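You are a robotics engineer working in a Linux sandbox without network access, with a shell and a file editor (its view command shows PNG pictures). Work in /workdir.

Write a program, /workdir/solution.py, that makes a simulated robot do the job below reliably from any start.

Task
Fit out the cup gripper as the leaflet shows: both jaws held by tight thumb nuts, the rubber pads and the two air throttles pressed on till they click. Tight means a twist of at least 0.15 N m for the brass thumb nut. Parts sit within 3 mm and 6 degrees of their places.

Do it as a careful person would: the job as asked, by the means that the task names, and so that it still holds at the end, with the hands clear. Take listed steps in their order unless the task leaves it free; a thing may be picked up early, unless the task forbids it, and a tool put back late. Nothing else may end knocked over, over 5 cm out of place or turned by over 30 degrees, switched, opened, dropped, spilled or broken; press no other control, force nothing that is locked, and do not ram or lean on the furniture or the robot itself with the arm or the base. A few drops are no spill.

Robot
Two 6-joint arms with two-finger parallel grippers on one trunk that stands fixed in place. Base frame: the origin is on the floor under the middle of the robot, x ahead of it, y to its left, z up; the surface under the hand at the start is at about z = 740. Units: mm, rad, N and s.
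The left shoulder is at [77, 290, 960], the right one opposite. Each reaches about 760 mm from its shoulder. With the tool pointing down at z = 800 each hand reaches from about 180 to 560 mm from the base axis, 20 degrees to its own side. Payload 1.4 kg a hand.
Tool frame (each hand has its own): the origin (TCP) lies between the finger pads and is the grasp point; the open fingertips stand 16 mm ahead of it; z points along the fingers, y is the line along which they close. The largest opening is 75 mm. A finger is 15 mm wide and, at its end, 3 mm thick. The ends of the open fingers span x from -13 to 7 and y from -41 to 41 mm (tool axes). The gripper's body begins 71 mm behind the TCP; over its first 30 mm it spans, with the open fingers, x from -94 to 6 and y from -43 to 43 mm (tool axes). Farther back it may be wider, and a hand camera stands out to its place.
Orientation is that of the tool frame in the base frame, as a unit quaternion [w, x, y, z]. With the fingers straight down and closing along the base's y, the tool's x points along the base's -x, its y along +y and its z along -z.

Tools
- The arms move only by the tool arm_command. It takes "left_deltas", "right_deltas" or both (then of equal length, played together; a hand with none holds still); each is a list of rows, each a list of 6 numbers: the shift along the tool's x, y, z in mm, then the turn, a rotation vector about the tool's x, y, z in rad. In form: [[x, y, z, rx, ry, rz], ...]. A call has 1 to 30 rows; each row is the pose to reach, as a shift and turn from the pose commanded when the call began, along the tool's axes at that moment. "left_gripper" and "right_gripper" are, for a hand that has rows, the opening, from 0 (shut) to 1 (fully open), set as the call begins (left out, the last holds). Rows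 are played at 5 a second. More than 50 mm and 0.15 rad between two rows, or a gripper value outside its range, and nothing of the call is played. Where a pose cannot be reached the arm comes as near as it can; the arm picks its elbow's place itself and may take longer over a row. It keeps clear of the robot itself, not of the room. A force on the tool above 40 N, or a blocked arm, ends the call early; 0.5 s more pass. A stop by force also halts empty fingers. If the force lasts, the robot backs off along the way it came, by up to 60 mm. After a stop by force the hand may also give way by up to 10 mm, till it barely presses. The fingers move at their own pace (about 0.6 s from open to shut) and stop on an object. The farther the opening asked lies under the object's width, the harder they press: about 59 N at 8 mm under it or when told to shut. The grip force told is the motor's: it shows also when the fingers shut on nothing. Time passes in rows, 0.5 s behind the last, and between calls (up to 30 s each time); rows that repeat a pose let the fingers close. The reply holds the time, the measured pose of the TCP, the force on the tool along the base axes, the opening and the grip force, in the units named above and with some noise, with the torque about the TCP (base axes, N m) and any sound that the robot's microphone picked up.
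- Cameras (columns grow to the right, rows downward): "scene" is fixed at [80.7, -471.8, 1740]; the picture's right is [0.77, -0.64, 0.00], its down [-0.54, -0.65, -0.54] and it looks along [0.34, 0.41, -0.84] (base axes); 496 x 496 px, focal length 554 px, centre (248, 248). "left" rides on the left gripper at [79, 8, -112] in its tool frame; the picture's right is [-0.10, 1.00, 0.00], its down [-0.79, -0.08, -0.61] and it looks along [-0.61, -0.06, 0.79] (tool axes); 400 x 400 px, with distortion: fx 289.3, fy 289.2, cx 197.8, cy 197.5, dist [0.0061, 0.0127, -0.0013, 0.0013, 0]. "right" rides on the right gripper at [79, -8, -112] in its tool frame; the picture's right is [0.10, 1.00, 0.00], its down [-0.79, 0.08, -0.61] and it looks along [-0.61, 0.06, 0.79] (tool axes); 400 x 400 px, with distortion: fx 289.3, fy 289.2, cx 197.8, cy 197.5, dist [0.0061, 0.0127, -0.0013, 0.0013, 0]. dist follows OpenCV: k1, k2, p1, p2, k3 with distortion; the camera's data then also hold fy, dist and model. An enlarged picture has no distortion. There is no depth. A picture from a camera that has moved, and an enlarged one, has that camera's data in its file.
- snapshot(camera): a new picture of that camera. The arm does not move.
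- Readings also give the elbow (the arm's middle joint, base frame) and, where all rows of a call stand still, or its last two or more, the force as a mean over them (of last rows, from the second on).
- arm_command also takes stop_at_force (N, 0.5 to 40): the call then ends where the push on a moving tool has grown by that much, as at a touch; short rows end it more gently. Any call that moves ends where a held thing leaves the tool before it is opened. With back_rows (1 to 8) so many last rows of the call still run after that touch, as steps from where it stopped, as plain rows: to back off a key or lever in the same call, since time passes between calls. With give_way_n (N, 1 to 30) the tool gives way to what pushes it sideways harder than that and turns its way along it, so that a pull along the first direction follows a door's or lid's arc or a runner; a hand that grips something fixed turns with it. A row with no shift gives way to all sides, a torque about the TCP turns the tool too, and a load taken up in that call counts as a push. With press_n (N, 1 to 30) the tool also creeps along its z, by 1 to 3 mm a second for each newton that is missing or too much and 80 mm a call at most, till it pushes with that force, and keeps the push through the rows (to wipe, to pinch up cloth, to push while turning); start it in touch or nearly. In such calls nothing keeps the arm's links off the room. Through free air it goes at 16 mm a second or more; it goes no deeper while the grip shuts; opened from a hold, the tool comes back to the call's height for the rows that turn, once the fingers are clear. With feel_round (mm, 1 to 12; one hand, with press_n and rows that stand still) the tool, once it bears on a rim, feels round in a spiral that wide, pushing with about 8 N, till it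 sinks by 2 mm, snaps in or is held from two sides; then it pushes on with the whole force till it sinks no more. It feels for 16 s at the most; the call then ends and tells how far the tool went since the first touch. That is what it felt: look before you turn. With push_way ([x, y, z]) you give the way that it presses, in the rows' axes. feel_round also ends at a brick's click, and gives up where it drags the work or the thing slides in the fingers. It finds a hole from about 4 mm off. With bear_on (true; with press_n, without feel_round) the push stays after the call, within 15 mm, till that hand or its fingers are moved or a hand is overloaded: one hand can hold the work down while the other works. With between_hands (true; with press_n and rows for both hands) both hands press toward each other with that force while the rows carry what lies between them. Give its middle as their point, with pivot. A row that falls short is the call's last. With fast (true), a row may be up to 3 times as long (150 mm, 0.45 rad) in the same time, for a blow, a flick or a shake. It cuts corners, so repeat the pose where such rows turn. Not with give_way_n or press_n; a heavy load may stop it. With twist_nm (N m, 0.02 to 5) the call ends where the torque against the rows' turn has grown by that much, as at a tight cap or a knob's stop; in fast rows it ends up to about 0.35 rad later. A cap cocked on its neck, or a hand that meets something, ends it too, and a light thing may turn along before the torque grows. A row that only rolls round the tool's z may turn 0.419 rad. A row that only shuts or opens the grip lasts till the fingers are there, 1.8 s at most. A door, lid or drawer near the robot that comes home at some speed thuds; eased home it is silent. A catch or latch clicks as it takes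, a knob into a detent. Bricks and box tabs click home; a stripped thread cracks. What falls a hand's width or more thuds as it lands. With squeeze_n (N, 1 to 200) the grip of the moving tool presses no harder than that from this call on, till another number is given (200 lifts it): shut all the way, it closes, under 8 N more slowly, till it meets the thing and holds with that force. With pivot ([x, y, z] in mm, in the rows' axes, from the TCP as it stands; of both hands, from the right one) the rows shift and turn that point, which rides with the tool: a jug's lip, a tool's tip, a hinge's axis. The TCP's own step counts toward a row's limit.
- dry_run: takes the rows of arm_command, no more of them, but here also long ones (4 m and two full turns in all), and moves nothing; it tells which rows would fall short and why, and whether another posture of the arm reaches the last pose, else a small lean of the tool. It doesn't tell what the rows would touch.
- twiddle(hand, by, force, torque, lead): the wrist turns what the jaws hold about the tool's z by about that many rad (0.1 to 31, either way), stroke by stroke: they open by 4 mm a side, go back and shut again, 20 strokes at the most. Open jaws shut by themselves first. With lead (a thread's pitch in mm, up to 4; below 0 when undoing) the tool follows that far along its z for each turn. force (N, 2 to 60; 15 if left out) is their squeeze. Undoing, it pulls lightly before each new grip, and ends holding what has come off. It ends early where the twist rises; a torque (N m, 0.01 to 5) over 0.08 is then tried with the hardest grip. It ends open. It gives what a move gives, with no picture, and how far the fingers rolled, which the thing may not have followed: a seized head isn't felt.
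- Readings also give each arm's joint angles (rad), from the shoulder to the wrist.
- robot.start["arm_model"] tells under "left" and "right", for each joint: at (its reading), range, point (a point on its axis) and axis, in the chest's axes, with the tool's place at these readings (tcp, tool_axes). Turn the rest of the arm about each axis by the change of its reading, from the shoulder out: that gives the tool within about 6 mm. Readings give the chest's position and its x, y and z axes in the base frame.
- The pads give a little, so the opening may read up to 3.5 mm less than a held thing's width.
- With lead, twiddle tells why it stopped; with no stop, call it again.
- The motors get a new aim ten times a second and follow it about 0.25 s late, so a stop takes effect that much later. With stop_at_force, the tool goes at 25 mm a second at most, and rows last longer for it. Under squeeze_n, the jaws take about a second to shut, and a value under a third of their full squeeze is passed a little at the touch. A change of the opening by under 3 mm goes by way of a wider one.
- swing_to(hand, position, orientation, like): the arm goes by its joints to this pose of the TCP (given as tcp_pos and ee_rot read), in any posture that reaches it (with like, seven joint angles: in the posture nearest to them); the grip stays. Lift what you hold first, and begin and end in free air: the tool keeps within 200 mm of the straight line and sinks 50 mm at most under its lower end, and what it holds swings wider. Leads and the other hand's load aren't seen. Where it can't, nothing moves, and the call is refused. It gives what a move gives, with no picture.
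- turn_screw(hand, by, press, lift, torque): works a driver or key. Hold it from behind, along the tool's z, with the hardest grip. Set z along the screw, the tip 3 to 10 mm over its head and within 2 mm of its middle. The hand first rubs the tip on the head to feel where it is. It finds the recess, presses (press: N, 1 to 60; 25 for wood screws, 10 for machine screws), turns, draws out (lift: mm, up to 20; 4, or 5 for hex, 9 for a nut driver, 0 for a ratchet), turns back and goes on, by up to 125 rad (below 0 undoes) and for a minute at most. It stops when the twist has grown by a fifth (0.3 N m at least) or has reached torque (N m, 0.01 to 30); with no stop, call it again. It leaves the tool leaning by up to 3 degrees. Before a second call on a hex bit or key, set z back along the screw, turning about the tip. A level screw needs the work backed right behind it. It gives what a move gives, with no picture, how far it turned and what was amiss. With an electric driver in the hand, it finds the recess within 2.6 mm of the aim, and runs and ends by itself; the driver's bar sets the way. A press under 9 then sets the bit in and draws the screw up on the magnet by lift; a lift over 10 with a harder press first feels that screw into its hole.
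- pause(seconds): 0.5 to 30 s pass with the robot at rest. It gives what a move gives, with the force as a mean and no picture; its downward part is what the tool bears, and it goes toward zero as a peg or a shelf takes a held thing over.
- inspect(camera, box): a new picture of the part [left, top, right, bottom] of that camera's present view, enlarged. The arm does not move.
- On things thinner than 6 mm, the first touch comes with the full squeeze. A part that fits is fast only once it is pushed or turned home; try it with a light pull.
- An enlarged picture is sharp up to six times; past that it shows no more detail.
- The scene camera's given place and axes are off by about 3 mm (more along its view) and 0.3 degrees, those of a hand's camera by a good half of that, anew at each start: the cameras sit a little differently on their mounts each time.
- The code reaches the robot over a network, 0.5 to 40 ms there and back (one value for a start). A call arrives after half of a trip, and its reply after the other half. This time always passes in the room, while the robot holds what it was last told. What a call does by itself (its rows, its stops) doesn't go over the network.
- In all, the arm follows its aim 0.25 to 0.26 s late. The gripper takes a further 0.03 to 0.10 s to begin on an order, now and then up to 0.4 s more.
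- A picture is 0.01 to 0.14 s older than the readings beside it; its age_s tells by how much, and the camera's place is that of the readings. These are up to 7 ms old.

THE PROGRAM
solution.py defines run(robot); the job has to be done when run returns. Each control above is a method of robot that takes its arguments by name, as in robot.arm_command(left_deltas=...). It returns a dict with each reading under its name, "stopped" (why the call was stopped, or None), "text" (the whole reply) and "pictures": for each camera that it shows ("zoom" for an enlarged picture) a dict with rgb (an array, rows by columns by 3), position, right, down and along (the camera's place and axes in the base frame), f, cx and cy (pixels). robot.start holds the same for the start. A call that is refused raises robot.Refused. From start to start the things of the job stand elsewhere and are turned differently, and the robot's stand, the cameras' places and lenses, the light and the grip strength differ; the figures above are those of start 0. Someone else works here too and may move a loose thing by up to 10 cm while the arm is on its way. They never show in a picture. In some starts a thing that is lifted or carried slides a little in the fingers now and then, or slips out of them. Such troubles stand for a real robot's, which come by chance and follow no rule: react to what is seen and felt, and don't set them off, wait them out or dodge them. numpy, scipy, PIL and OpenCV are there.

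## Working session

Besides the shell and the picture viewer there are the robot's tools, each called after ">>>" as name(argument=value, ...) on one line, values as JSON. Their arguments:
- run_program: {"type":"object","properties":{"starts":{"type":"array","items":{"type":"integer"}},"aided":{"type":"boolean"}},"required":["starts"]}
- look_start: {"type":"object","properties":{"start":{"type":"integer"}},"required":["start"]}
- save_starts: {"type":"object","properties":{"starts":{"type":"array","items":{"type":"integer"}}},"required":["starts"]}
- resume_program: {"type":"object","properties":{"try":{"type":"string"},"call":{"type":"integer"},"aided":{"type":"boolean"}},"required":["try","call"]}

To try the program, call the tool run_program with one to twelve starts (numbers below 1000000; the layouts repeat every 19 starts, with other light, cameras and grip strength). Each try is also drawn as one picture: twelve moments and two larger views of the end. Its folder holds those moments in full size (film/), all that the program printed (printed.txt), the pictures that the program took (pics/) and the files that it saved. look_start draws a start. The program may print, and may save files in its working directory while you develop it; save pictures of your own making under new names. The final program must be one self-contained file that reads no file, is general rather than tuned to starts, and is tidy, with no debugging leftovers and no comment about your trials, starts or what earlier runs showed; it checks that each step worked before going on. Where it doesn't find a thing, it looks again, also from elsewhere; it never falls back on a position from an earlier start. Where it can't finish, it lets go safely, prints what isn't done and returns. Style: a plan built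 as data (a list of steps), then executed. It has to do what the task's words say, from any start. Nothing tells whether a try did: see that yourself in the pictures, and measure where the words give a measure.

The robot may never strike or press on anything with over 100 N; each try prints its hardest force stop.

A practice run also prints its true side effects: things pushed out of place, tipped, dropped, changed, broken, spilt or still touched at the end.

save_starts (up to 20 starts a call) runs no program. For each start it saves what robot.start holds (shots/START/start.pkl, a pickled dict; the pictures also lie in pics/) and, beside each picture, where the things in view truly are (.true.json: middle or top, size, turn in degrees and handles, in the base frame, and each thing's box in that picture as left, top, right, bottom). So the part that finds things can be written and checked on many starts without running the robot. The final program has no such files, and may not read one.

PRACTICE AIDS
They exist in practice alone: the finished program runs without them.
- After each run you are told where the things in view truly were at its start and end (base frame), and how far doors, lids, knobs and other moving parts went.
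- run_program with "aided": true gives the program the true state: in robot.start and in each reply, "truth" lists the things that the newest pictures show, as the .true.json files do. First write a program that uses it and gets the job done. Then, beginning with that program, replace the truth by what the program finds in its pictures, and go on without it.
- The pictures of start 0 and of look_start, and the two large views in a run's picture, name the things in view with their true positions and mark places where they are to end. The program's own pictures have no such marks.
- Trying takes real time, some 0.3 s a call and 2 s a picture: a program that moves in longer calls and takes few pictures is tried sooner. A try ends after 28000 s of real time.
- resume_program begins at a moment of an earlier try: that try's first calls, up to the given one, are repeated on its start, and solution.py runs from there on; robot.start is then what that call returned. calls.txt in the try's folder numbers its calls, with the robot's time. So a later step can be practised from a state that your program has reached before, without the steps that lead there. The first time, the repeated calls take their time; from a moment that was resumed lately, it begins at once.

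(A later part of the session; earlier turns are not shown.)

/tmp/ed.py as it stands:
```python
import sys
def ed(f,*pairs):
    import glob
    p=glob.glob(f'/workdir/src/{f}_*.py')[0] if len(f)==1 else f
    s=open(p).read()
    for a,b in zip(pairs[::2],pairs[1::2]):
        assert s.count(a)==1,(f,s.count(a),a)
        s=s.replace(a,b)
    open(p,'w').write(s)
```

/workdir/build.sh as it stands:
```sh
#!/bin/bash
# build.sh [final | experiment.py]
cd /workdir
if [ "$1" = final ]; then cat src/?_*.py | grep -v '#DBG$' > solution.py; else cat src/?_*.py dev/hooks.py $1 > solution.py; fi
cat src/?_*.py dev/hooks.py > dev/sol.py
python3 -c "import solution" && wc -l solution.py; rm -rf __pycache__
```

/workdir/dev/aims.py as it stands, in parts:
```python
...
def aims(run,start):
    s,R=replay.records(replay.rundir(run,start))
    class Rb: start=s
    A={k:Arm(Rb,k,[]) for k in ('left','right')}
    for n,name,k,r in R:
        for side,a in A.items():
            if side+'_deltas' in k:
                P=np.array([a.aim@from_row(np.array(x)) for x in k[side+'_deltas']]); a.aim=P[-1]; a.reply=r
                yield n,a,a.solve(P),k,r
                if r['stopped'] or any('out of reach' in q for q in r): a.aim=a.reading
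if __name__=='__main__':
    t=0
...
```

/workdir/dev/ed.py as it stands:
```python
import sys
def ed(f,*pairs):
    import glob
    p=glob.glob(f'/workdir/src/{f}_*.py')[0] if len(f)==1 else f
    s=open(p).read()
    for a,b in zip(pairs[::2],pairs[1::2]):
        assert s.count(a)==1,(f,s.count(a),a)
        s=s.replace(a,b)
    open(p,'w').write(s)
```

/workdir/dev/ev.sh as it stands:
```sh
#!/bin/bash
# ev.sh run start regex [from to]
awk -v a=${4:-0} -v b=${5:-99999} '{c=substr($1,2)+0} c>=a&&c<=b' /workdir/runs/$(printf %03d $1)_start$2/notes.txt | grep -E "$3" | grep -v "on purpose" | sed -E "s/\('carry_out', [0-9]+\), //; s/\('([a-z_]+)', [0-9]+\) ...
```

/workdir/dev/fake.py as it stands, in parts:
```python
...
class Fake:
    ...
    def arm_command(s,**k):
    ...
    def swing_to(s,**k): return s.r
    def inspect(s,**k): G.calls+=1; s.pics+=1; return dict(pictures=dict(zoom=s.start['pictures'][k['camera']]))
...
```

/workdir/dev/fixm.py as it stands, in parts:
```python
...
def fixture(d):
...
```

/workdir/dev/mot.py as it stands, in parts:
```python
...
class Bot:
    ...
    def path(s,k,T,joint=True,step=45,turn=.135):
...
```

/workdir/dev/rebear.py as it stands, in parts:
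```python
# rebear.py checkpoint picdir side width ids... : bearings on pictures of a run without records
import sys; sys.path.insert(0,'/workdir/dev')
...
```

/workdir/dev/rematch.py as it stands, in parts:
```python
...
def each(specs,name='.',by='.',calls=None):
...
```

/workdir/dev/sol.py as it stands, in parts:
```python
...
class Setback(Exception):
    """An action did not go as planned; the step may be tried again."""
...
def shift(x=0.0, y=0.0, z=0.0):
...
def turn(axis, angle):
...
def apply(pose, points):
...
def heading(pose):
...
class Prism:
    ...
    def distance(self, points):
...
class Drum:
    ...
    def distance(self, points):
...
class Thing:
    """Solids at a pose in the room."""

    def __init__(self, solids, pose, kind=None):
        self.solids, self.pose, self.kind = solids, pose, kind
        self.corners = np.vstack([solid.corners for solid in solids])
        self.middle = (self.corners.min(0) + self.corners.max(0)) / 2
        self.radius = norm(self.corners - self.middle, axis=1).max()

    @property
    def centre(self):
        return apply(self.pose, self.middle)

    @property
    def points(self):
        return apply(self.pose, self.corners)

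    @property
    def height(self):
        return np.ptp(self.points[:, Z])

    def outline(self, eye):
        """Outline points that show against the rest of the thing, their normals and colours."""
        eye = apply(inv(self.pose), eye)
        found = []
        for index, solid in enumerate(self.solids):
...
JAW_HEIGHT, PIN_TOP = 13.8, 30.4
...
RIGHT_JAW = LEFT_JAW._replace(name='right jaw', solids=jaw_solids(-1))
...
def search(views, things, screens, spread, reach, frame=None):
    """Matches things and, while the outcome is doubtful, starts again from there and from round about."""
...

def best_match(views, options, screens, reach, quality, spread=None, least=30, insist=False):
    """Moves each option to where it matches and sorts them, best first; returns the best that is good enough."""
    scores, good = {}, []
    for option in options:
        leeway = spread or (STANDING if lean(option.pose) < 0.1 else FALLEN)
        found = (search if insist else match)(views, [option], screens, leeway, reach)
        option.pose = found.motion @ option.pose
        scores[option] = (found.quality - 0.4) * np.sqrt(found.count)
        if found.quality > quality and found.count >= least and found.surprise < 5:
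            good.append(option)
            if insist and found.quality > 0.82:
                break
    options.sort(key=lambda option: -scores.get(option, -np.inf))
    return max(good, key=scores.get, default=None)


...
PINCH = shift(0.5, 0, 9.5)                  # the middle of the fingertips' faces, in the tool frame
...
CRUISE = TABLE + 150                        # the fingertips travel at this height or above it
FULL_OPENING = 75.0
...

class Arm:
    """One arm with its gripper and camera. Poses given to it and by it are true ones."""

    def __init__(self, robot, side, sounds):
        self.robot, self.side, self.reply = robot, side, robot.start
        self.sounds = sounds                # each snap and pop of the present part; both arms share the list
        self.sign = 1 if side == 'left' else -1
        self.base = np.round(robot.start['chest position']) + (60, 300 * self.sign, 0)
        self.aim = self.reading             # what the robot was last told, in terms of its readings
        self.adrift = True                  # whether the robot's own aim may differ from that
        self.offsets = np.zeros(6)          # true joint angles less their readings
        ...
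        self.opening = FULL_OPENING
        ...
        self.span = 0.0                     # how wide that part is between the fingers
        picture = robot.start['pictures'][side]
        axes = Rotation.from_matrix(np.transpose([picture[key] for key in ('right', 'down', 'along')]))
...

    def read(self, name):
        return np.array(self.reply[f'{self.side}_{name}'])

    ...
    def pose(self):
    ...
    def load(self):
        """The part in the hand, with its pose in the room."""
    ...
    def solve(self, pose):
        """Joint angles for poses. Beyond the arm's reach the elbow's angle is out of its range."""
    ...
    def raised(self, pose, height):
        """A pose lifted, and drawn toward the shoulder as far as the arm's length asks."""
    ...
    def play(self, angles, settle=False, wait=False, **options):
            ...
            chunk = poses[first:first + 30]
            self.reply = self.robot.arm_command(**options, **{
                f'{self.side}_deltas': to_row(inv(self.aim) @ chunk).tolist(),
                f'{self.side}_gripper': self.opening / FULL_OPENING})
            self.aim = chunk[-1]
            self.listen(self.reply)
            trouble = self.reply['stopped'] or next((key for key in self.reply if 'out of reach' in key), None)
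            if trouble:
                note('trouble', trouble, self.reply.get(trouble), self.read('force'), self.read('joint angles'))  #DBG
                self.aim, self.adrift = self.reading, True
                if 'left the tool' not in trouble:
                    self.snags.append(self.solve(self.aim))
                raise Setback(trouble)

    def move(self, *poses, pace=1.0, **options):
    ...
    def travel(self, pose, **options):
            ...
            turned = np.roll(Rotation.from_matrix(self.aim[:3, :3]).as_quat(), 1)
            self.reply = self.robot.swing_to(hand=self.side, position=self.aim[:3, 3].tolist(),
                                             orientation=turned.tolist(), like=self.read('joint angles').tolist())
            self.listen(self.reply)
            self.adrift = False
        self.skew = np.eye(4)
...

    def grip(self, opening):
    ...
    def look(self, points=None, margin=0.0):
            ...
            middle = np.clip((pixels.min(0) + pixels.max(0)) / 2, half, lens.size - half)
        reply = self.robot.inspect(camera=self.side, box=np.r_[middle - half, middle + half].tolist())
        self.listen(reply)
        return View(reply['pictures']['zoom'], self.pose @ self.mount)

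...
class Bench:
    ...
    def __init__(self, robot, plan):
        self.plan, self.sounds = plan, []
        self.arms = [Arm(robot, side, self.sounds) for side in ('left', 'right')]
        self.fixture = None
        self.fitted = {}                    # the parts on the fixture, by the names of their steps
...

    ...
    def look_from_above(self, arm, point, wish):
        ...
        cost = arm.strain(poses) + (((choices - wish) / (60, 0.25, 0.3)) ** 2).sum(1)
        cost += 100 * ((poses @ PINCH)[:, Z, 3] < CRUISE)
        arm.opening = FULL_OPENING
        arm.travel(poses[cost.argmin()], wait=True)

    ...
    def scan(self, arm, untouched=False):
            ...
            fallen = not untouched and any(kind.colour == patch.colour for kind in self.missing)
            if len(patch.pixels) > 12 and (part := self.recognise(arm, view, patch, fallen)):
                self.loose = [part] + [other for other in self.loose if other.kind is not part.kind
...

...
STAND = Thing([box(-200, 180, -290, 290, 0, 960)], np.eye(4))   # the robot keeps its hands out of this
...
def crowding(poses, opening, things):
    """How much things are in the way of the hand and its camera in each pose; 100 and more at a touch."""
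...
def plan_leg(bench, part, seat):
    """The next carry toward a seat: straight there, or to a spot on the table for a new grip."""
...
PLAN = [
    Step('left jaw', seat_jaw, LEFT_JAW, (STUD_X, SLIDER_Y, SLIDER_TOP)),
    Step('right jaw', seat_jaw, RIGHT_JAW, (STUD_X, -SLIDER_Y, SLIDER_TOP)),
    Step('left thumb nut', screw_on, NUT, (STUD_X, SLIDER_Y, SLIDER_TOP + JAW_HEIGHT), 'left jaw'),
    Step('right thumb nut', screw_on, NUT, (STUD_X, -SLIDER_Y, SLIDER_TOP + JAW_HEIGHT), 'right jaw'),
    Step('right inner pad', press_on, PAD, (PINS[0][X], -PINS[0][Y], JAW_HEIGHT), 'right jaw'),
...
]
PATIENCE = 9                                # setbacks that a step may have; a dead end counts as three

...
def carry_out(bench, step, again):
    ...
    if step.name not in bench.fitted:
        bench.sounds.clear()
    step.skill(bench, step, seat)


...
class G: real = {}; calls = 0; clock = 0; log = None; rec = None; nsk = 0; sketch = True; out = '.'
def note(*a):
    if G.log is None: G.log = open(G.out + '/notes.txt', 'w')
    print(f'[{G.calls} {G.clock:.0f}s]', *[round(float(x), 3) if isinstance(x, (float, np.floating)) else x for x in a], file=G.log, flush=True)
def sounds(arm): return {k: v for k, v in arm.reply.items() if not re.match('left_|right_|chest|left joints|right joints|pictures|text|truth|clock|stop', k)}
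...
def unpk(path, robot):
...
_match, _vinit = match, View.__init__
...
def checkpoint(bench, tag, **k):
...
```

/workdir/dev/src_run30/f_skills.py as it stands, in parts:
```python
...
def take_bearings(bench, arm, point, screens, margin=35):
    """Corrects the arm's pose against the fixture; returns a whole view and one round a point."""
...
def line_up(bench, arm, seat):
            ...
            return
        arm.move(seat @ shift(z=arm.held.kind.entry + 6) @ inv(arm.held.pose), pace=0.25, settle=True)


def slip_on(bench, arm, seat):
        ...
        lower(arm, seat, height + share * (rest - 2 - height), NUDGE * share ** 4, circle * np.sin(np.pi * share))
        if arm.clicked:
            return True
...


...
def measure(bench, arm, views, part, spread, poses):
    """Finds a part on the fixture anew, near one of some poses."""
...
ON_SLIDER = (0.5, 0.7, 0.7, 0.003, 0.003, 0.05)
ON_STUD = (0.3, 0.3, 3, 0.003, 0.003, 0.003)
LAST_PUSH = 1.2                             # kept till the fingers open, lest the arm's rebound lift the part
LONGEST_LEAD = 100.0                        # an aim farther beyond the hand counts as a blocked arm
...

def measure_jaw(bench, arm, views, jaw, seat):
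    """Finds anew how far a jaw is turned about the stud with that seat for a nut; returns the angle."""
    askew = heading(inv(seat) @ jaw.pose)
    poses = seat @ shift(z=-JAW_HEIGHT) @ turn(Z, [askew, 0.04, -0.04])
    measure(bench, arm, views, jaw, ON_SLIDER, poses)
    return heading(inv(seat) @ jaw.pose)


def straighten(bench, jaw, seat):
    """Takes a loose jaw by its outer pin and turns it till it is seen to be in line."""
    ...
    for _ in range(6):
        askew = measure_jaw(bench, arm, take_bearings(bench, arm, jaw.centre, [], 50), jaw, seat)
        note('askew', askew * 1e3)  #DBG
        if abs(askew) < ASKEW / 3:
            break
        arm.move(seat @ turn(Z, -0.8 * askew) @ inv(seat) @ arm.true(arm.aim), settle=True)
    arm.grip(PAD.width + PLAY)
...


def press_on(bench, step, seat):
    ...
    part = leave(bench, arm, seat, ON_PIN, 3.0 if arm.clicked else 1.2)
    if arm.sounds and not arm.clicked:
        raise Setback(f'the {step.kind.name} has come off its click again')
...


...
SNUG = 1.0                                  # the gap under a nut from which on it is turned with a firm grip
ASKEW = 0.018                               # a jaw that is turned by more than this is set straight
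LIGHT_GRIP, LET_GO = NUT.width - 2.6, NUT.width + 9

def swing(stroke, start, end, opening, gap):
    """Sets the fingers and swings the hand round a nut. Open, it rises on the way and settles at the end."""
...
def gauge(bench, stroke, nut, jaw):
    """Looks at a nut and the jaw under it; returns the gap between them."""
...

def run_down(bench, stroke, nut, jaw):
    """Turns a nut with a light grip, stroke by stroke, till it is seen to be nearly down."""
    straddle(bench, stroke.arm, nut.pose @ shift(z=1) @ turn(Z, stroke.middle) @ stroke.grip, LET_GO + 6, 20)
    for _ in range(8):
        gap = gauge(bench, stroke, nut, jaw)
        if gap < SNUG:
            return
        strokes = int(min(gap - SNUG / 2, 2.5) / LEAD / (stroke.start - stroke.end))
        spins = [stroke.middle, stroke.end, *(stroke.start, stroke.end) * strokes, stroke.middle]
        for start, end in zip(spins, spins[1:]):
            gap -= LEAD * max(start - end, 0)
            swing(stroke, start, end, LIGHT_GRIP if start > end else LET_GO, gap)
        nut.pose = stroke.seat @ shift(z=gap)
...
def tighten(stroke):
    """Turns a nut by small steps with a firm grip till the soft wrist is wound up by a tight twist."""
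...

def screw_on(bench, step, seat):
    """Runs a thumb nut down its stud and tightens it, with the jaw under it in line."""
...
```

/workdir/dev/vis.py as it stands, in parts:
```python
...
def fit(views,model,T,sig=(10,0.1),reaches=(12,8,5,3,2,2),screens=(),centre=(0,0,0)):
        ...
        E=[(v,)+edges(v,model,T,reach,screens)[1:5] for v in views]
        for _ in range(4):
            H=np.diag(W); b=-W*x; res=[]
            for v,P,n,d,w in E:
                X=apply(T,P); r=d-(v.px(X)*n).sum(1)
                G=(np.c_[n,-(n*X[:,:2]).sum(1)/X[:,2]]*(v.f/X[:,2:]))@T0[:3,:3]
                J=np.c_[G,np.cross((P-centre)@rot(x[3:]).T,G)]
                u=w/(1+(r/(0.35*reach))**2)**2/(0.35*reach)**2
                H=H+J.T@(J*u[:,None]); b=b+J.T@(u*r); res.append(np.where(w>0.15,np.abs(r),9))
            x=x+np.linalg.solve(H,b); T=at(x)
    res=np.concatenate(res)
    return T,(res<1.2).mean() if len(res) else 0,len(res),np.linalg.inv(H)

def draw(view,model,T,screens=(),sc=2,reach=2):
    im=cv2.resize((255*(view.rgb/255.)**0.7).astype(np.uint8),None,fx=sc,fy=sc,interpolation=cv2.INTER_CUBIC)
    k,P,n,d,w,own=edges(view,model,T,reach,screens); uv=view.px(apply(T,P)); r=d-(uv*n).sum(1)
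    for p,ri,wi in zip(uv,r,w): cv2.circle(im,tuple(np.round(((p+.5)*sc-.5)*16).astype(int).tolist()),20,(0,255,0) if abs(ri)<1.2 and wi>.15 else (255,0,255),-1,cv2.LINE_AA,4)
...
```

```bash
cd /workdir && dev/ev.sh 33 59 'found|gone|implaus' 0 62 | tr '\n' ';'; echo;  dev/ev.sh 33 59 'found|gone|implaus|leg' 552 730 | tr '\n' ';'; python3 dev/th.py 33 59 'blue' 0 760; dev/ev.sh 33 59 'bearings' 140 320 | sed 's/bearings//' | cut -d'[' -f2,3 | tr '\n' ';'
```

```text
[16 16s] found rubber pad [617 300 751 ] 0.17 lean 0.00;[21 22s] found red throttle [388 -154 758] -0.0 lean 0.00;[22 22s] found thumb nut [382 -249 739 ] -0.17 lean 0.05;[24 22s] found left jaw [367 -45 750] 2.51 lean 0.01;[27 29s] found thumb nut [517 -126 743] 0.08 lean 0.02;[43 46s] found blue throttle [418 -189 756] 0.11 lean 0.00;[48 50s] found right jaw [393 222 753] 0.85 lean 0.00;[51 55s] found rubber pad [475 357 747] 0.08 lean 0.01;[57 60s] found rubber pad [406 325 746] 0.17 lean 0.02;[60 63s] found rubber pad [457 542 747] 0.15 lean 0.02;
[557 934s] found blue throttle [413 -190 756] -0.00 lean 0.00;[561 940s] found blue throttle [413 -189 756] -0.00 lean 0.00;[639 1166s] found blue throttle [739 27 752] 2.05 lean 1.90;[670 1262s] found blue throttle [405 -190 747] 1.57 lean 1.78;[677 1269s] found blue throttle [413 -189 756] -0.00 lean 0.00;[697 1307s] found blue throttle [412 -189 753] 0.01 lean 0.00;[701 1312s] leg blue throttle [3.41 30] 3.40 left tilt 0.6 at [0. 0. 18] 17 from [413 -189 740] -1.03 0.00 to [622 113 802 ] -0.32 0.0 True;[730 1360s] leg red throttle [4.95 8.59] 4.95 left tilt 0.66 at [0. 0. 18] 17 from [381 -146 740] -1.01 0.01 to [624 47 802 ] -0.15 0.0 True;1 429 -195 757 -174.0 18 18 35 ('tilt', 0) ('foot_top_z', [740.0, 775.0]) | 712 430 -194 758 -173.0 18 18 35 ('tilt',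 0) ('foot_top_z', [740.0, 775.0]) | 713 429 -193 774 -173.0 18 18 35 ('tilt', 1) ('foot_top_z', [756.0, 791.0]) | 715 638 102 831 -131.0 18 18 35 ('tilt', 1) ('foot_top_z', [813.0, 848.0]) | 718 640 103 834 -130.0 18 18 35 ('tilt', 0) ('foot_top_z', [817.0, 852.0]) | 721 640 103 820 -130.0 18 18 35 ('tilt', 0) ('foot_top_z', [802.0, 837.0]) | 722 640 103 820 -131.0 18 18 35 ('tilt', 0) ('foot_top_z', [802.0, 837.0]) | 
152 208s]  0.84 249 [1.15 0.06 1.29] ;155 211s]  0.93 235 [-0.37 -0.22 -0.37] ;158 214s]  0.9 212 [-0.68 -0.99 -1.39] ;167 226s]  0.86 296 [-0.52 0.46 1.78] ;171 231s]  0.9 277 [-0.66 0.75 -0.68] ;188 290s]  0.9 271 [0.43 0.27 -0.07] ;205 350s]  0.88 260 [-0.06 0.22 0.14] ;214 376s]  0.88 249 [-0.13 -0.66 0.04] ;249 417s]  0.86 249 [-0.11 0.23 0.08] ;265 445s]  0.62 599 [5.02 -4.38 5.23] ;268 450s]  0.75 567 [7.55 -2.82 1.71] ;282 473s]  0.9 470 [0.61 1.97 0.6 ] ;299 502s]  0.82 476 [5.21 -0.65 5.24] ;302 506s]  0.83 490 [-0.13 -2.33 -2.61] ;305 509s]  0.83 453 [0.52 -1.52 0.88] ;308 513s]  0.83 424 [-1.13 1.16 -2.54] ;317 526s]  0.77 348 [-4.72 2.88 0.66] ;
```

```bash
cd /workdir && ls runs/033_start59/sk | awk -F_ '$1>=553 && $1<=570{c[$1]++} END{for(k in c) printf "%s:%d ",k,c[k]}'; cat dev/sk.py | head -20; python3 dev/sk.py 4 400 33:59:555,559,563,699
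```

```text
0560:14 0570:1 0561:25 0563:1 0564:14 0555:1 0565:37 0556:14 0566:37 0557:25 0567:23 0559:1 #!/usr/bin/env python3
# sk.py ncol size item... ; item = run:start:call[:k] (sketch) or run:start:pCALL (plain picture)
import sys,glob,cv2,numpy as np
sys.path.insert(0,'/workdir/dev')
from util import mont
from replay import rundir,Replay
ims=[];lab=[]
for it in sys.argv[3:]:
    r,s,cs,*k=it.split(':'); d='/tmp' if r=='t' else rundir(r,s)
    for c in cs.split(','):
        if c[0]=='p':
            FL=Replay(d).files; a,_,b=c[1:].partition('-')
            for n in range(int(a),int(b or a)+1):
                for f in [f for k_,f in FL.items() if k_==n]: ims.append((255*(cv2.imread(f)[::-1,::-1,::-1]/255.)**.75).astype(np.uint8)); lab.append(f'{s}:{n}')
        else:
            F=sorted(glob.glob(f'{d}/sk/{int(c):04d}_*.jpg'))
            for f in ([F[int(k[0])]] if k else F):
                im=cv2.imread(f)[:,:,::-1]
                for j in range(im.shape[1]//600): ims.append(im[:,600*j:600*j+600]); lab.append('')
mont(ims,int(sys.argv[1]),int(sys.argv[2]),'/tmp/a.png',lab); print(len(ims))
4
```

View /tmp/a.png

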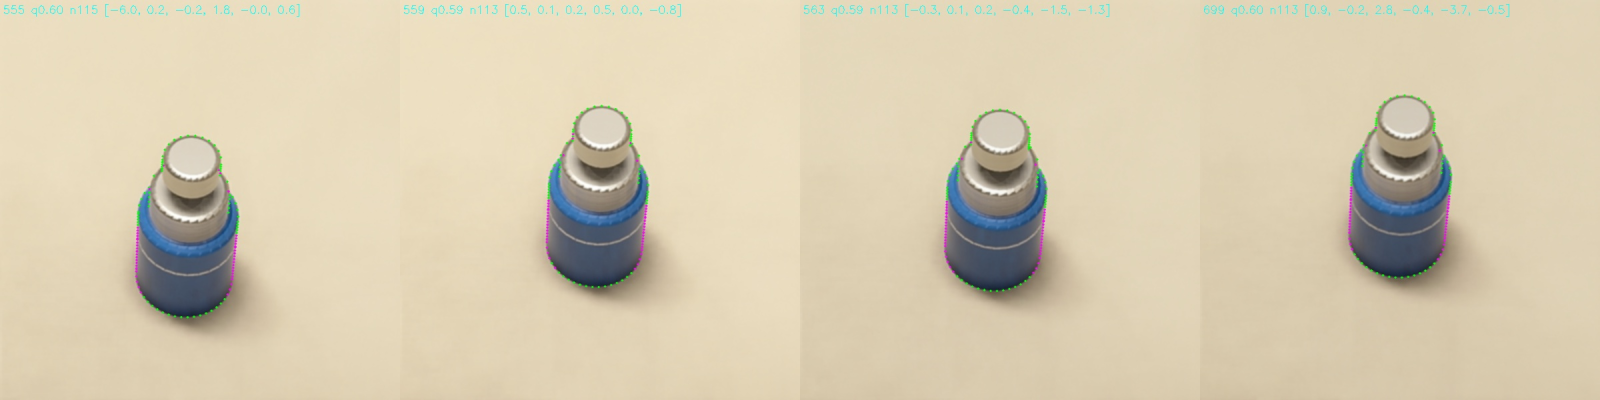

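```bash
cd /workdir && ls dev | tr '\n' ' '; grep -l matches.pkl dev/*.py; cat dev/rematch.py 2>/dev/null | head -40; dev/ev.sh 33 66 'found|gone|implaus|trouble' 173 390 | head -20; python3 dev/aims.py 33 66 174 200; python3 dev/sk.py 5 320 33:66:p183-196
```

```text
aims.py bundle.py cs.py drops.py ed.py ev.sh fake.py fixm.py fixposes.pkl hooks.py kin.py last.py mc.py mont.py mot.py n.sh nuts.sh reach.py rebear.py rematch.py replay.py scans.py sk.py sol.py solution_run31.py src_run22 src_run27 src_run30 sum.sh th.py tw.py tw2.py util.py vis.py x_body.py x_curve.py x_drop.py x_part.py x_slip.py x_sweep.py dev/hooks.py
dev/rematch.py
dev/sol.py
# rematch.py run:start[,..] name-regex by-regex [calls] : re-runs recorded matches with the current code
import sys,re,pickle,shutil; sys.path.insert(0,'/workdir/dev')
import sol; from sol import *
import replay
def load(d):
    f=open(d+'/matches.pkl','rb'); M=[]
    while True:
        try: M.append(pickle.load(f))
        except Exception: return M
def thing(nm,pose):
    if nm=='fixture': return Thing(fixture_solids(),pose)
    if not isinstance(nm,str): return Thing(hand_solids(nm),pose)
    k=next(k for k in KINDS if k.name==nm); return Thing(k.solids,pose,k)
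def views(FL,m):
    V=[]
    for call,f,mid,axes,eye in m['views']:
        P=np.eye(4); P[:3,:3]=axes; P[:3,3]=eye; G.calls=call
        V.append(View(dict(rgb=cv2.imread(FL[call])[:,:,::-1],f=f,cx=mid[0]+.5,cy=mid[1]+.5),P))
    return V
def each(specs,name='.',by='.',calls=None):
    for sp in specs.split(','):
        import glob
        r,s=sp.split(':')
        for d in sorted(glob.glob(f'/workdir/runs/{int(r):03d}_start{s}')):
            FL=replay.Replay(d).files
            for m in load(d):
                if re.search(name,str(m['things'][0][0])) and re.search(by,' '.join(m['by'])) and (not calls or m['views'][-1][0] in calls):
                    yield d.split('/')[-1],m,views(FL,m),[thing(*t) for t in m['things']],[thing(*t) for t in m['screens']]
if __name__=='__main__':
    G.out='/tmp'; shutil.rmtree('/tmp/sk',ignore_errors=True)
    calls=[int(c) for c in sys.argv[4].split(',')] if len(sys.argv)>4 else None
    for d,m,V,T,S in each(*sys.argv[1:4],calls):
        n=match(V,T,S,m['spread'],m['reach'],m['frame']); P=T[0].pose
        print(d,G.calls,m['things'][0][0],m['by'][-1],f"q {m['m'][1]:.2f}->{n.quality:.2f} n{n.count}",(to_row(inv(P)@m['m'][0]@P)*SC).round(1),(to_row(inv(P)@n.motion@P)*SC).round(1))
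[173 415s] found right jaw [205 143 752 ] 1.50 lean 0.00
[175 440s] trouble left hand out of reach, approached as far as the arm can row 14 (row 14: the arm would meet the robot's body; short by 6.0 mm and 0.03 rad) [0.6 0.2 -0
[203 644s] found right jaw [206 143 752] 1.51 lean 0.00
[286 1126s] SETBACK no right jaw was found [seat_jaw bring fetch find]
[309 1299s] found right jaw [206 143 752] 1.50 lean 0.00
[383 1786s] SETBACK no right jaw was found [seat_jaw bring fetch find]
174 13 21.3 [-0.55  0.07  1.82  1.18 -0.01 -0.01] [ 2. -6.  8. -4. -2. -3.] []
175 15 3.3 [-0.89 -0.39  2.37  1.05  0.   -0.07] [ 39.  12. -15.   5.  -7.   9.] ['left hand out of reach, approached as far as the arm can']
176 1 0.8 [-0.85 -0.38  2.36  1.05 -0.01 -0.06] [-2. -1.  0. -0.  3. -4.] []
177 1 0.7 [-0.85 -0.38  2.36  1.05 -0.   -0.07] [-6. -7.  2.  1.  7. -8.] []
178 1 0.7 [-0.55  0.07  1.82  1.18 -0.01 -0.01] [ 2. -6.  7. -4. -2. -3.] []
179 1 0.7 [-0.55  0.06  1.83  1.18 -0.01 -0.01] [-0. -1.  2. -3. -1. -0.] []
180 1 0.8 [-0.85 -0.39  2.36  1.05  0.   -0.07] [ 0. -1.  0.  0. -0.  2.] []
182 14 4.1 [ 0.53  0.06  1.83  1.14 -0.   -0.03] [-2. -4.  4. -2. -0. -0.] []
183 14 3.3 [ 0.44  0.49  1.57  0.5  -0.02  0.  ] [ 1. -6.  2.  9. -2.  1.] []
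186 13 4.7 [-0.55  0.07  1.82  1.18 -0.01 -0.01] [ 1.  4. -1. -4. -0.  0.] []
187 17 4.0 [-1.04 -0.53  2.47  1.01  0.09 -0.51] [ 4.  2. -1. -4. -2.  1.] []
191 9 23.7 [-0.77  0.12  1.88  0.93  0.   -0.05] [ -6.  -9.   8.  -1.   5. -10.] []
195 6 63.0 [-0.71 -0.05  1.84  1.23 -0.   -0.05] [ 2.  5.  0. -2.  2.  2.] []
200 13 93.6 [ 0.53  0.06  1.83  1.14 -0.   -0.03] [-3.  2. -3.  4.  1. -1.] []
9
```

View /tmp/a.png

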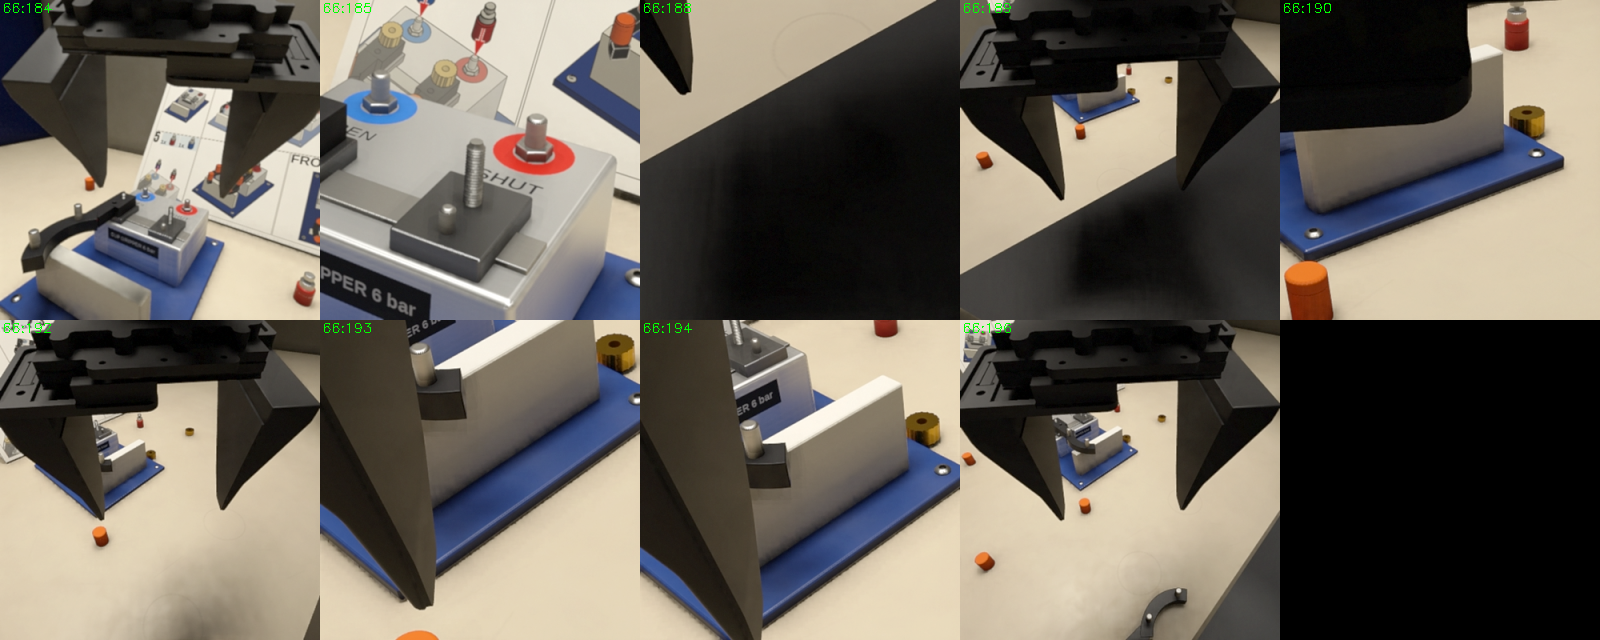

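```bash
cd /workdir && cat > /tmp/f3.py <<'E'
import sys; sys.path.insert(0,'/workdir/dev')
import sol,glob
from sol import *
G.log=sys.stdout; G.out='/tmp/o'
class R: start=pickle.load(open('/workdir/runs/033_start66/rec.pkl','rb'))
print(sorted(glob.glob('/workdir/runs/033_start66/ck/*')))
b=unpk('/workdir/runs/033_start66/ck/179.pkl',R())['bench']
for x in (205,220,240):
    p=Thing(RIGHT_JAW.solids,None,RIGHT_JAW); p.pose=shift(x,143,740)@turn(Z,1.5)@shift(*-p.middle[:2])
    try: plan_leg(b,p,b.fixture.pose@shift(*PLAN[1].place))
    except Setback as e: print(e)
E
python3 /tmp/f3.py; python3 dev/aims.py 33 66 147 150
```

```text
['/workdir/runs/033_start66/ck/124.pkl', '/workdir/runs/033_start66/ck/154.pkl', '/workdir/runs/033_start66/ck/179.pkl', '/workdir/runs/033_start66/ck/290.pkl', '/workdir/runs/033_start66/ck/383.pkl', '/workdir/runs/033_start66/ck/55.pkl', '/workdir/runs/033_start66/ck/81.pkl']
no hand gets at the right jaw
no hand gets at the right jaw
[0 0s] leg right jaw [5.7  5.83 5.94 6.05] 5.345 right tilt 0.0 at [-89.76 -15.41   6.9 ] 16.1 from [238.41 202.87 740.  ] 1.5 0.0 to [359.76  54.54 740.  ] 1.047 0.0 False
147 1 0.9 [ 0.98  0.69  1.9   0.04  0.29 -0.48] [ 0.  4.  6. -2.  1.  2.] []
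148 4 1.3 [ 0.99  0.63  1.89  0.12  0.29 -0.47] [ -1.  14.  17. -16.   2.  -3.] []
150 19 2.6 [ 0.48  0.93  1.01  0.69 -0.27  0.4 ] [ 357. -414.  574. -200.  381. -599.] ['heard']
```

```bash
cd /workdir && cat > /tmp/f4.py <<'E'
import sys,glob; sys.path.insert(0,'/workdir/dev')
from aims import *
for d in sorted(glob.glob('/workdir/runs/0[23]*')):
    if not os.path.exists(d+'/notes.txt'): continue
    N=open(d+'/notes.txt').read()
    if 'passed its limit' not in N: continue
    run,st=re.search(r'(\d+)_start(\d+)',d).groups()
    try:
      for n,a,Q,k,r in aims(run,st):
        if r['stopped'] and 'passed' in r['stopped']:
            m=re.search(rf'\[{n} .*SETBACK.*',N); by=re.findall(r"\('(\w+)'",m[0])[-4:-1] if m else ''
            prev=re.findall(r'sight (\[.*?\])',N[:m.start()])[-1] if m else ''
            print(run,st,n,r['stopped'][11:28],len(Q),a.solve(a.reading),by,re.sub(' +',' ',prev)[:22],a.read('force'))
    except Exception as e: print(d,e)
E
python3 /tmp/f4.py
```

```text
026 10 475 row 6 (right hand 12 [ 0.5   1.09  0.85  0.49  0.41 -0.37] ['bring', 'line_up', 'move'] [-1.76 -2.57 21.03 0.1 [0.1 0.6 0.4]
027 37 178 row 3 (right hand 10 [ 0.53  1.05  0.91  0.41  0.35 -0.42] ['bring', 'slip_on', 'lower'] [-1.84 1.47 9.16 10.8  [2.8 2.1 1. ]
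027 46 175 row 5 (right hand 14 [ 0.54  0.98  1.14  0.19  0.21 -0.3 ] ['set_down', 'travel', 'move'] [ 0.48 0.03 6.83 6.65  [-0.4 -0.7 -2.1]
027 46 181 row 4 (right hand 13 [ 0.56  0.97  1.16  0.17  0.11 -0.24] ['set_down', 'travel', 'move'] [ 0.48 0.03 6.83 6.65  [-2.9 -1.9 -0.5]
027 46 187 row 4 (right hand 12 [ 0.58  0.96  1.19  0.14  0.04 -0.19] ['set_down', 'travel', 'move'] [ 0.48 0.03 6.83 6.65  [ 3.9  1.9 -1.9]
027 46 193 row 4 (right hand 12 [ 0.59  0.95  1.21  0.12  0.01 -0.16] ['set_down', 'travel', 'move'] [ 0.48 0.03 6.83 6.65  [-5.4 -2.9 -1.8]
033 117 157 row 5 (left hand) 13 [-0.54  1.14  0.76  0.59  0.66 -0.66] ['bring', 'line_up', 'move'] [ -3.01 -3.9 20.09 8.2 [-0.4  1.9 -0.6]
```

```bash
cd /workdir && python3 - <<'E'
import sys; sys.path.insert(0,'dev')
from ed import ed
ed('d','''class Arm:
''','''class Link:
    """What the arms share: the robot, its latest readings, and what it has heard."""

    def __init__(self, robot):
        self.robot, self.readings = robot, dict(robot.start)
        self.sounds = []                    # each snap and pop of the part that is being fitted
        self.arms = [Arm(self, 'left'), Arm(self, 'right')]

    @property
    def clicked(self):
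        return self.sounds[-1:] == ['snap']

    def call(self, control, **arguments):
        """Calls a control. Where that is cut short, the robot no longer keeps to either arm's aim."""
        reply = getattr(self.robot, control)(**arguments)
        self.readings.update(reply)
        if reply.get('heard'): note('HEARD', reply['heard'])  #DBG
        self.sounds += re.findall('snap|pop', str(reply.get('heard', '')))
        trouble = reply.get('stopped') or next((key for key in reply if 'out of reach' in key), None)
        if trouble:
            note('trouble', trouble, reply.get(trouble))  #DBG
            for arm in self.arms:
                arm.aim, arm.adrift = arm.reading, True
                if f'{arm.side}_deltas' in arguments and 'left the tool' not in trouble:
                    arm.snags.append(arm.solve(arm.aim))
            raise Setback(trouble)
        return reply


class Arm:
''',
"""    def __init__(self, robot, side, sounds):
        self.robot, self.side, self.reply = robot, side, robot.start
        self.sounds = sounds                # each snap and pop of the present part; both arms share the list
        self.sign = 1 if side == 'left' else -1
        self.base = np.round(robot.start['chest position'])""","""    def __init__(self, link, side):
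        self.link, self.side, self.sign = link, side, 1 if side == 'left' else -1
        self.base = np.round(link.readings['chest position'])""",
"picture = robot.start['pictures'][side]","picture = link.readings['pictures'][side]",
"np.array(self.reply[f'{self.side}_{name}'])","np.array(self.link.readings[f'{self.side}_{name}'])",
"""    @property
    def clicked(self):
        return self.sounds[-1:] == ['snap']

    def listen(self, reply):
        if reply.get('heard'): note('HEARD', reply['heard'])  #DBG
        self.sounds += re.findall('snap|pop', str(reply.get('heard', '')))

    # kin""","    # kin",
"""            self.reply = self.robot.arm_command(**options, **{
""","""            self.link.call('arm_command', **options, **{
""",
"""            self.listen(self.reply)
            trouble = self.reply['stopped'] or next((key for key in self.reply if 'out of reach' in key), None)
            if trouble:
                note('trouble', trouble, self.reply.get(trouble), self.read('force'), self.read('joint angles'))  #DBG
                self.aim, self.adrift = self.reading, True
                if 'left the tool' not in trouble:
                    self.snags.append(self.solve(self.aim))
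                raise Setback(trouble)
""","",
"""            self.reply = self.robot.swing_to(hand=self.side, position=self.aim[:3, 3].tolist(),
                                             orientation=turned.tolist(), like=self.read('joint angles').tolist())
            self.listen(self.reply)
""","""            self.link.call('swing_to', hand=self.side, position=self.aim[:3, 3].tolist(),
                           orientation=turned.tolist(), like=self.read('joint angles').tolist())
""",
"""        reply = self.robot.inspect(camera=self.side, box=np.r_[middle - half, middle + half].tolist())
        self.listen(reply)
""","""        reply = self.link.call('inspect', camera=self.side, box=np.r_[middle - half, middle + half].tolist())
""")
ed('e',"""        self.plan, self.sounds = plan, []
        self.arms = [Arm(robot, side, self.sounds) for side in ('left', 'right')]
""","""        self.plan, self.link = plan, Link(robot)
        self.arms = self.link.arms
""",
"""        cost += 100 * ((poses @ PINCH)[:, Z, 3] < CRUISE)
""","""        hidden = STAND.distance(np.linspace((poses @ arm.mount)[:, :3, 3], point, 20)).min(0) < 0
        cost += 100 * (hidden | ((poses @ PINCH)[:, Z, 3] < CRUISE) | (crowding(poses, FULL_OPENING, []) >= 100))
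""")
import re
s=open('src/f_skills.py').read(); s=s.replace('arm.clicked','bench.link.clicked').replace('arm.sounds','bench.link.sounds'); open('src/f_skills.py','w').write(s)
ed('f',"entry + 6)","entry + 9)",
"""    run_down(bench, stroke, nut, jaw)
    for _ in range(3):
        if abs(heading(inv(seat) @ jaw.pose)) > ASKEW:
            straighten(bench, jaw, seat)
            run_down(bench, stroke, nut, jaw)
    checkpoint(bench, 'near', stroke=stroke)  #DBG
    tighten(stroke)
    if gauge(bench, stroke, nut, jaw) > 1.2 * SNUG:
        raise Setback('the thumb nut has jammed above the jaw')
    stroke.arm.move(stroke.arm.raised(stroke.arm.pose, 20), pace=0.4)
    bench.fast += [jaw, nut]
""","""    for _ in range(4):
        run_down(bench, stroke, nut, jaw)
        checkpoint(bench, 'near', stroke=stroke)  #DBG
        if abs(askew(jaw, seat)) < IN_LINE:
            tighten(stroke)
            if gauge(bench, stroke, nut, jaw) > 1.2 * SNUG:
                raise Setback('the thumb nut has jammed above the jaw')
            if abs(askew(jaw, seat)) < 1.3 * IN_LINE:
                stroke.arm.move(stroke.arm.raised(stroke.arm.pose, 20), pace=0.4)
                bench.fast += [jaw, nut]
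                return
        loosen(stroke)
        straighten(bench, jaw, seat)
    raise Setback(f'the {step.jaw} does not stay in line')
""",
'''def screw_on(''','''def loosen(stroke):
    """Turns a nut back by one whole stroke."""
    for start, end in ((stroke.middle, stroke.start), (stroke.start, stroke.end), (stroke.end, stroke.middle)):
        stroke.arm.grip(LET_GO if start > end else 0.0)
        swing(stroke, start, end, stroke.arm.opening, 1.0)
    stroke.arm.grip(LET_GO)


def screw_on(''',
"ASKEW = 0.018                               # a jaw that is turned by more than this is set straight\n","",
"LAST_PUSH = 1.2 ","IN_LINE = 0.018                             # a jaw that is turned by more than this is set straight\nLAST_PUSH = 1.2 ",
'''def measure_jaw(bench, arm, views, jaw, seat):
    """Finds anew how far a jaw is turned about the stud with that seat for a nut; returns the angle."""
    askew = heading(inv(seat) @ jaw.pose)
    poses = seat @ shift(z=-JAW_HEIGHT) @ turn(Z, [askew, 0.04, -0.04])
    measure(bench, arm, views, jaw, ON_SLIDER, poses)
    return heading(inv(seat) @ jaw.pose)
''','''def askew(jaw, seat):
    """How far a jaw is turned about the stud that has that seat for a nut."""
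    return heading(inv(seat) @ jaw.pose)


def measure_jaw(bench, arm, views, jaw, seat):
    poses = seat @ shift(z=-JAW_HEIGHT) @ turn(Z, [askew(jaw, seat), 0.04, -0.04])
    measure(bench, arm, views, jaw, ON_SLIDER, poses)
''',
"""        askew = measure_jaw(bench, arm, take_bearings(bench, arm, jaw.centre, [], 50), jaw, seat)
        note('askew', askew * 1e3)  #DBG
        if abs(askew) < ASKEW / 3:
            break
        arm.move(seat @ turn(Z, -0.8 * askew) @""","""        measure_jaw(bench, arm, take_bearings(bench, arm, jaw.centre, [], 50), jaw, seat)
        note('askew', askew(jaw, seat) * 1e3)  #DBG
        if abs(askew(jaw, seat)) < IN_LINE / 3:
            break
        arm.move(seat @ turn(Z, -0.8 * askew(jaw, seat)) @""")
ed('g',"bench.sounds.clear()","bench.link.sounds.clear()","PATIENCE = 9  ","PATIENCE = 12 ")
ed('dev/aims.py',"A={k:Arm(Rb,k,[]) for k in ('left','right')}","A={a.side:a for a in Link(Rb).arms}","a.reply=r\n","a.reply=r; a.link.readings.update(r)\n",
"for q in r): a.aim=a.reading","for q in r):\n                    for b in (A.values() if int(run)>33 else [a]): b.aim=b.reading")
E
./build.sh && python3 dev/fake.py 3 2>&1 | tail -3; cat > /tmp/f5.py <<'E'
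import sys; sys.path.insert(0,'/workdir/dev')
from rematch import *
G.sketch=False; t0=sol.tint
def t1(rgb,c):
    if c!='blue': return t0(rgb,c)
    r,g,b=np.moveaxis(rgb,-1,0); return np.interp((b-r)/(r+g+b+30),(-.08,0,.25),(-.15,0,1))
out={}; i=0
for d,m,V,T,S in each(sys.argv[1],sys.argv[2],sys.argv[3]):
    i+=1
    if i%int(sys.argv[4]): continue
    sol.tint=t1; n=sol._match(V,T,S,m['spread'],m['reach'],m['frame']); P=(m['frame'] if m['frame'] is not None else T[0].pose)[:3,3]
    out.setdefault(d[-8:],[]).append((m['m'][1],n.quality,norm(apply(n.motion,P)-apply(m['m'][0],P))))
for d,v in out.items():
    v=np.array(v); print(d,len(v),'min',v[:,:2].min(0),'mean',v[:,:2].mean(0),'moved',v[:,2].mean().round(2),v[:,2].max().round(2))
E
python3 /tmp/f5.py '33:*,30:4*' 'blue' 'locate|check_grip|measure' 1 & python3 /tmp/f5.py '33:5*,33:6*' 'fixture' '.' 3; wait
```

```text
1803 solution.py
  force, most = NUDGE, min(16.0, LONGEST_LEAD / give)
begin left jaw 38; begin right jaw 95; begin left thumb nut 151; near 339; begin right thumb nut 346; near 548; begin right inner pad 555; begin right outer pad 584; begin left inner pad 610; begin left outer pad 634; begin blue throttle 658; begin red throttle 711; end 760; The cup gripper is fitted out.
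ok 429 calls 768 s 138 pictures
start117 18 min [0.28 0.39] mean [0.73 0.76] moved 0.29 3.68
_start59 18 min [0.06 0.06] mean [0.52 0.62] moved 0.29 2.07
_start60 22 min [0.17 0.2 ] mean [0.67 0.75] moved 0.43 7.88
_start61 17 min [0.49 0.54] mean [0.61 0.74] moved 0.05 0.2
_start63 20 min [0.52 0.68] mean [0.69 0.79] moved 0.05 0.32
_start64 23 min [0.44 0.51] mean [0.66 0.74] moved 0.11 0.53
_start67 17 min [0.5  0.59] mean [0.62 0.74] moved 0.12 1.11
_start79 20 min [0.19 0.45] mean [0.72 0.76] moved 0.77 13.91
_start98 17 min [0.49 0.44] mean [0.69 0.75] moved 0.1 0.88
_start41 18 min [0.17 0.43] mean [0.72 0.77] moved 0.79 13.45
_start43 19 min [0.35 0.4 ] mean [0.58 0.69] moved 0.07 0.21
_start44 18 min [0.53 0.63] mean [0.67 0.77] moved 0.07 0.42
_start45 16 min [0.46 0.5 ] mean [0.67 0.74] moved 0.11 0.77
_start46 21 min [0. 0.] mean [0.58 0.66] moved 0.16 1.02
_start47 18 min [0.44 0.54] mean [0.58 0.69] moved 0.08 0.3
_start49 10 min [0.54 0.69] mean [0.73 0.79] moved 0.11 0.39
_start59 19 min [0.73 0.74] mean [0.84 0.84] moved 0.01 0.03
_start60 18 min [0.7  0.71] mean [0.81 0.81] moved 0.01 0.03
_start61 18 min [0.72 0.73] mean [0.87 0.87] moved 0.01 0.04
_start63 19 min [0.79 0.8 ] mean [0.87 0.87] moved 0.01 0.04
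_start64 21 min [0.46 0.48] mean [0.79 0.79] moved 0.06 1.12
_start66 5 min [0.86 0.86] mean [0.89 0.89] moved 0.01 0.04
_start67 18 min [0.77 0.77] mean [0.85 0.85] moved 0.01 0.06
```

```bash
cd /workdir && python3 - <<'E'
import sys; sys.path.insert(0,'dev')
from ed import ed
ed('c',"return np.clip((blue - red) / total / 0.25, 0, 1)","return np.interp((blue - red) / total, (-0.08, 0, 0.25), (-0.15, 0, 1))")
E
./build.sh; cat > dev/qual.py <<'E'
import sys,glob; sys.path.insert(0,'/workdir/dev')
from rematch import *
out={}
for r in sys.argv[1:]:
  for d in glob.glob(f'/workdir/runs/{int(r):03d}_start*'):
    for m in load(d):
        by=[b for b in m['by'] if b not in('search','best_match','match')]
        if 'contest' in by or 'recognise' in by: continue
        nm=m['things'][0][0]; out.setdefault((nm if isinstance(nm,str) else 'hand',' '.join(by[-2:] if by[-1]=='locate' else by[-1:])),{}).setdefault((d[14:],m['views'][-1][0]),[]).append(m['m'][1])
for k in sorted(out):
    v=sorted((max(q),c) for c,q in out[k].items()); q=np.array([a for a,_ in v])
    print(*k,len(v),np.percentile(q,(10,50)),' '.join(f'{a:.2f}' for a,c in v[:7]),[c[0].replace('_start',':')+f':{c[1]}' for a,c in v[:2]])
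E
python3 dev/qual.py 30 33
```

```text
1803 solution.py
blue throttle check_grip 113 [0.56 0.67] 0.46 0.50 0.50 0.51 0.53 0.53 0.53 ['030:47:550', '030:43:535']
blue throttle find locate 30 [0.54 0.74] 0.00 0.06 0.20 0.58 0.59 0.59 0.60 ['030:46:514', '033:59:642']
blue throttle measure 21 [0.63 0.76] 0.51 0.57 0.63 0.65 0.65 0.67 0.68 ['033:61:495', '030:23:546']
blue throttle pick locate 113 [0.5  0.63] 0.00 0.17 0.17 0.19 0.28 0.30 0.30 ['030:46:511', '033:60:570']
fixture spot_fixture 154 [0.87 0.91] 0.27 0.30 0.33 0.35 0.43 0.46 0.50 ['030:49:37', '033:59:37']
fixture take_bearings 1089 [0.75 0.82] 0.25 0.50 0.66 0.66 0.68 0.69 0.69 ['033:59:745', '033:59:265']
hand find_fingers 44 [0.92 0.98] 0.77 0.77 0.87 0.89 0.92 0.93 0.93 ['030:45:7', '033:64:7']
left jaw check_grip 124 [0.65 0.75] 0.52 0.53 0.58 0.58 0.59 0.60 0.60 ['030:24:85', '030:24:97']
left jaw find locate 27 [0.92 0.97] 0.01 0.83 0.91 0.93 0.93 0.94 0.95 ['033:98:74', '033:79:92']
left jaw look_at_seat 2 [0.36 0.38] 0.35 0.40 ['033:79:86', '030:37:97']
left jaw measure 111 [0.62 0.77] 0.52 0.56 0.58 0.58 0.59 0.60 0.60 ['030:50:217', '030:50:210']
left jaw pick locate 87 [0.68 0.84] 0.02 0.55 0.58 0.63 0.64 0.64 0.65 ['033:98:70', '030:46:58']
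red throttle check_grip 81 [0.73 0.8 ] 0.63 0.66 0.69 0.69 0.69 0.72 0.72 ['033:79:908', '033:98:618']
red throttle find locate 21 [0.95 0.97] 0.91 0.92 0.95 0.95 0.96 0.96 0.96 ['030:47:580', '030:37:616']
red throttle measure 21 [0.76 0.82] 0.67 0.71 0.76 0.77 0.77 0.78 0.79 ['033:64:644', '033:60:625']
red throttle pick locate 62 [0.73 0.91] 0.65 0.67 0.68 0.69 0.72 0.73 0.73 ['033:117:619', '033:60:605']
right jaw check_grip 166 [0.67 0.75] 0.48 0.54 0.54 0.56 0.59 0.59 0.60 ['033:79:176', '030:24:117']
right jaw find locate 31 [0.   0.95] 0.00 0.00 0.00 0.00 0.86 0.87 0.89 ['033:66:91', '033:66:188']
right jaw look_at_seat 6 [0.33 0.34] 0.33 0.34 0.34 0.35 0.35 0.36 ['033:79:235', '033:79:311']
right jaw measure 109 [0.72 0.82] 0.66 0.68 0.69 0.70 0.70 0.71 0.71 ['030:49:390', '030:49:328']
right jaw pick locate 109 [0.65 0.77] 0.06 0.57 0.57 0.61 0.61 0.62 0.62 ['033:66:88', '030:24:110']
rubber pad check_grip 331 [0.65 0.71] 0.49 0.51 0.52 0.55 0.56 0.58 0.59 ['033:67:515', '030:24:536']
rubber pad find locate 90 [0.95 1.  ] 0.00 0.00 0.00 0.01 0.90 0.90 0.90 ['030:43:491', '030:49:467']
rubber pad measure 84 [0.95 0.99] 0.82 0.86 0.91 0.93 0.94 0.94 0.94 ['030:50:527', '030:45:507']
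rubber pad pick locate 262 [0.8  0.92] 0.00 0.00 0.00 0.69 0.70 0.70 0.72 ['030:43:488', '030:49:464']
thumb nut check_grip 192 [0.67 0.8 ] 0.55 0.57 0.58 0.60 0.61 0.61 0.62 ['030:45:166', '030:49:123']
thumb nut find locate 50 [0.11 0.75] 0.00 0.00 0.00 0.10 0.11 0.11 0.63 ['030:24:280', '030:45:302']
thumb nut look_at_seat 2 [0.23 0.24] 0.23 0.26 ['033:117:173', '033:59:282']
thumb nut measure 177 [0.81 0.91] 0.77 0.79 0.79 0.79 0.79 0.79 0.79 ['030:44:283', '030:44:220']
thumb nut pick locate 125 [0.72 0.84] 0.00 0.01 0.13 0.21 0.22 0.22 0.23 ['030:45:299', '033:63:134']
```

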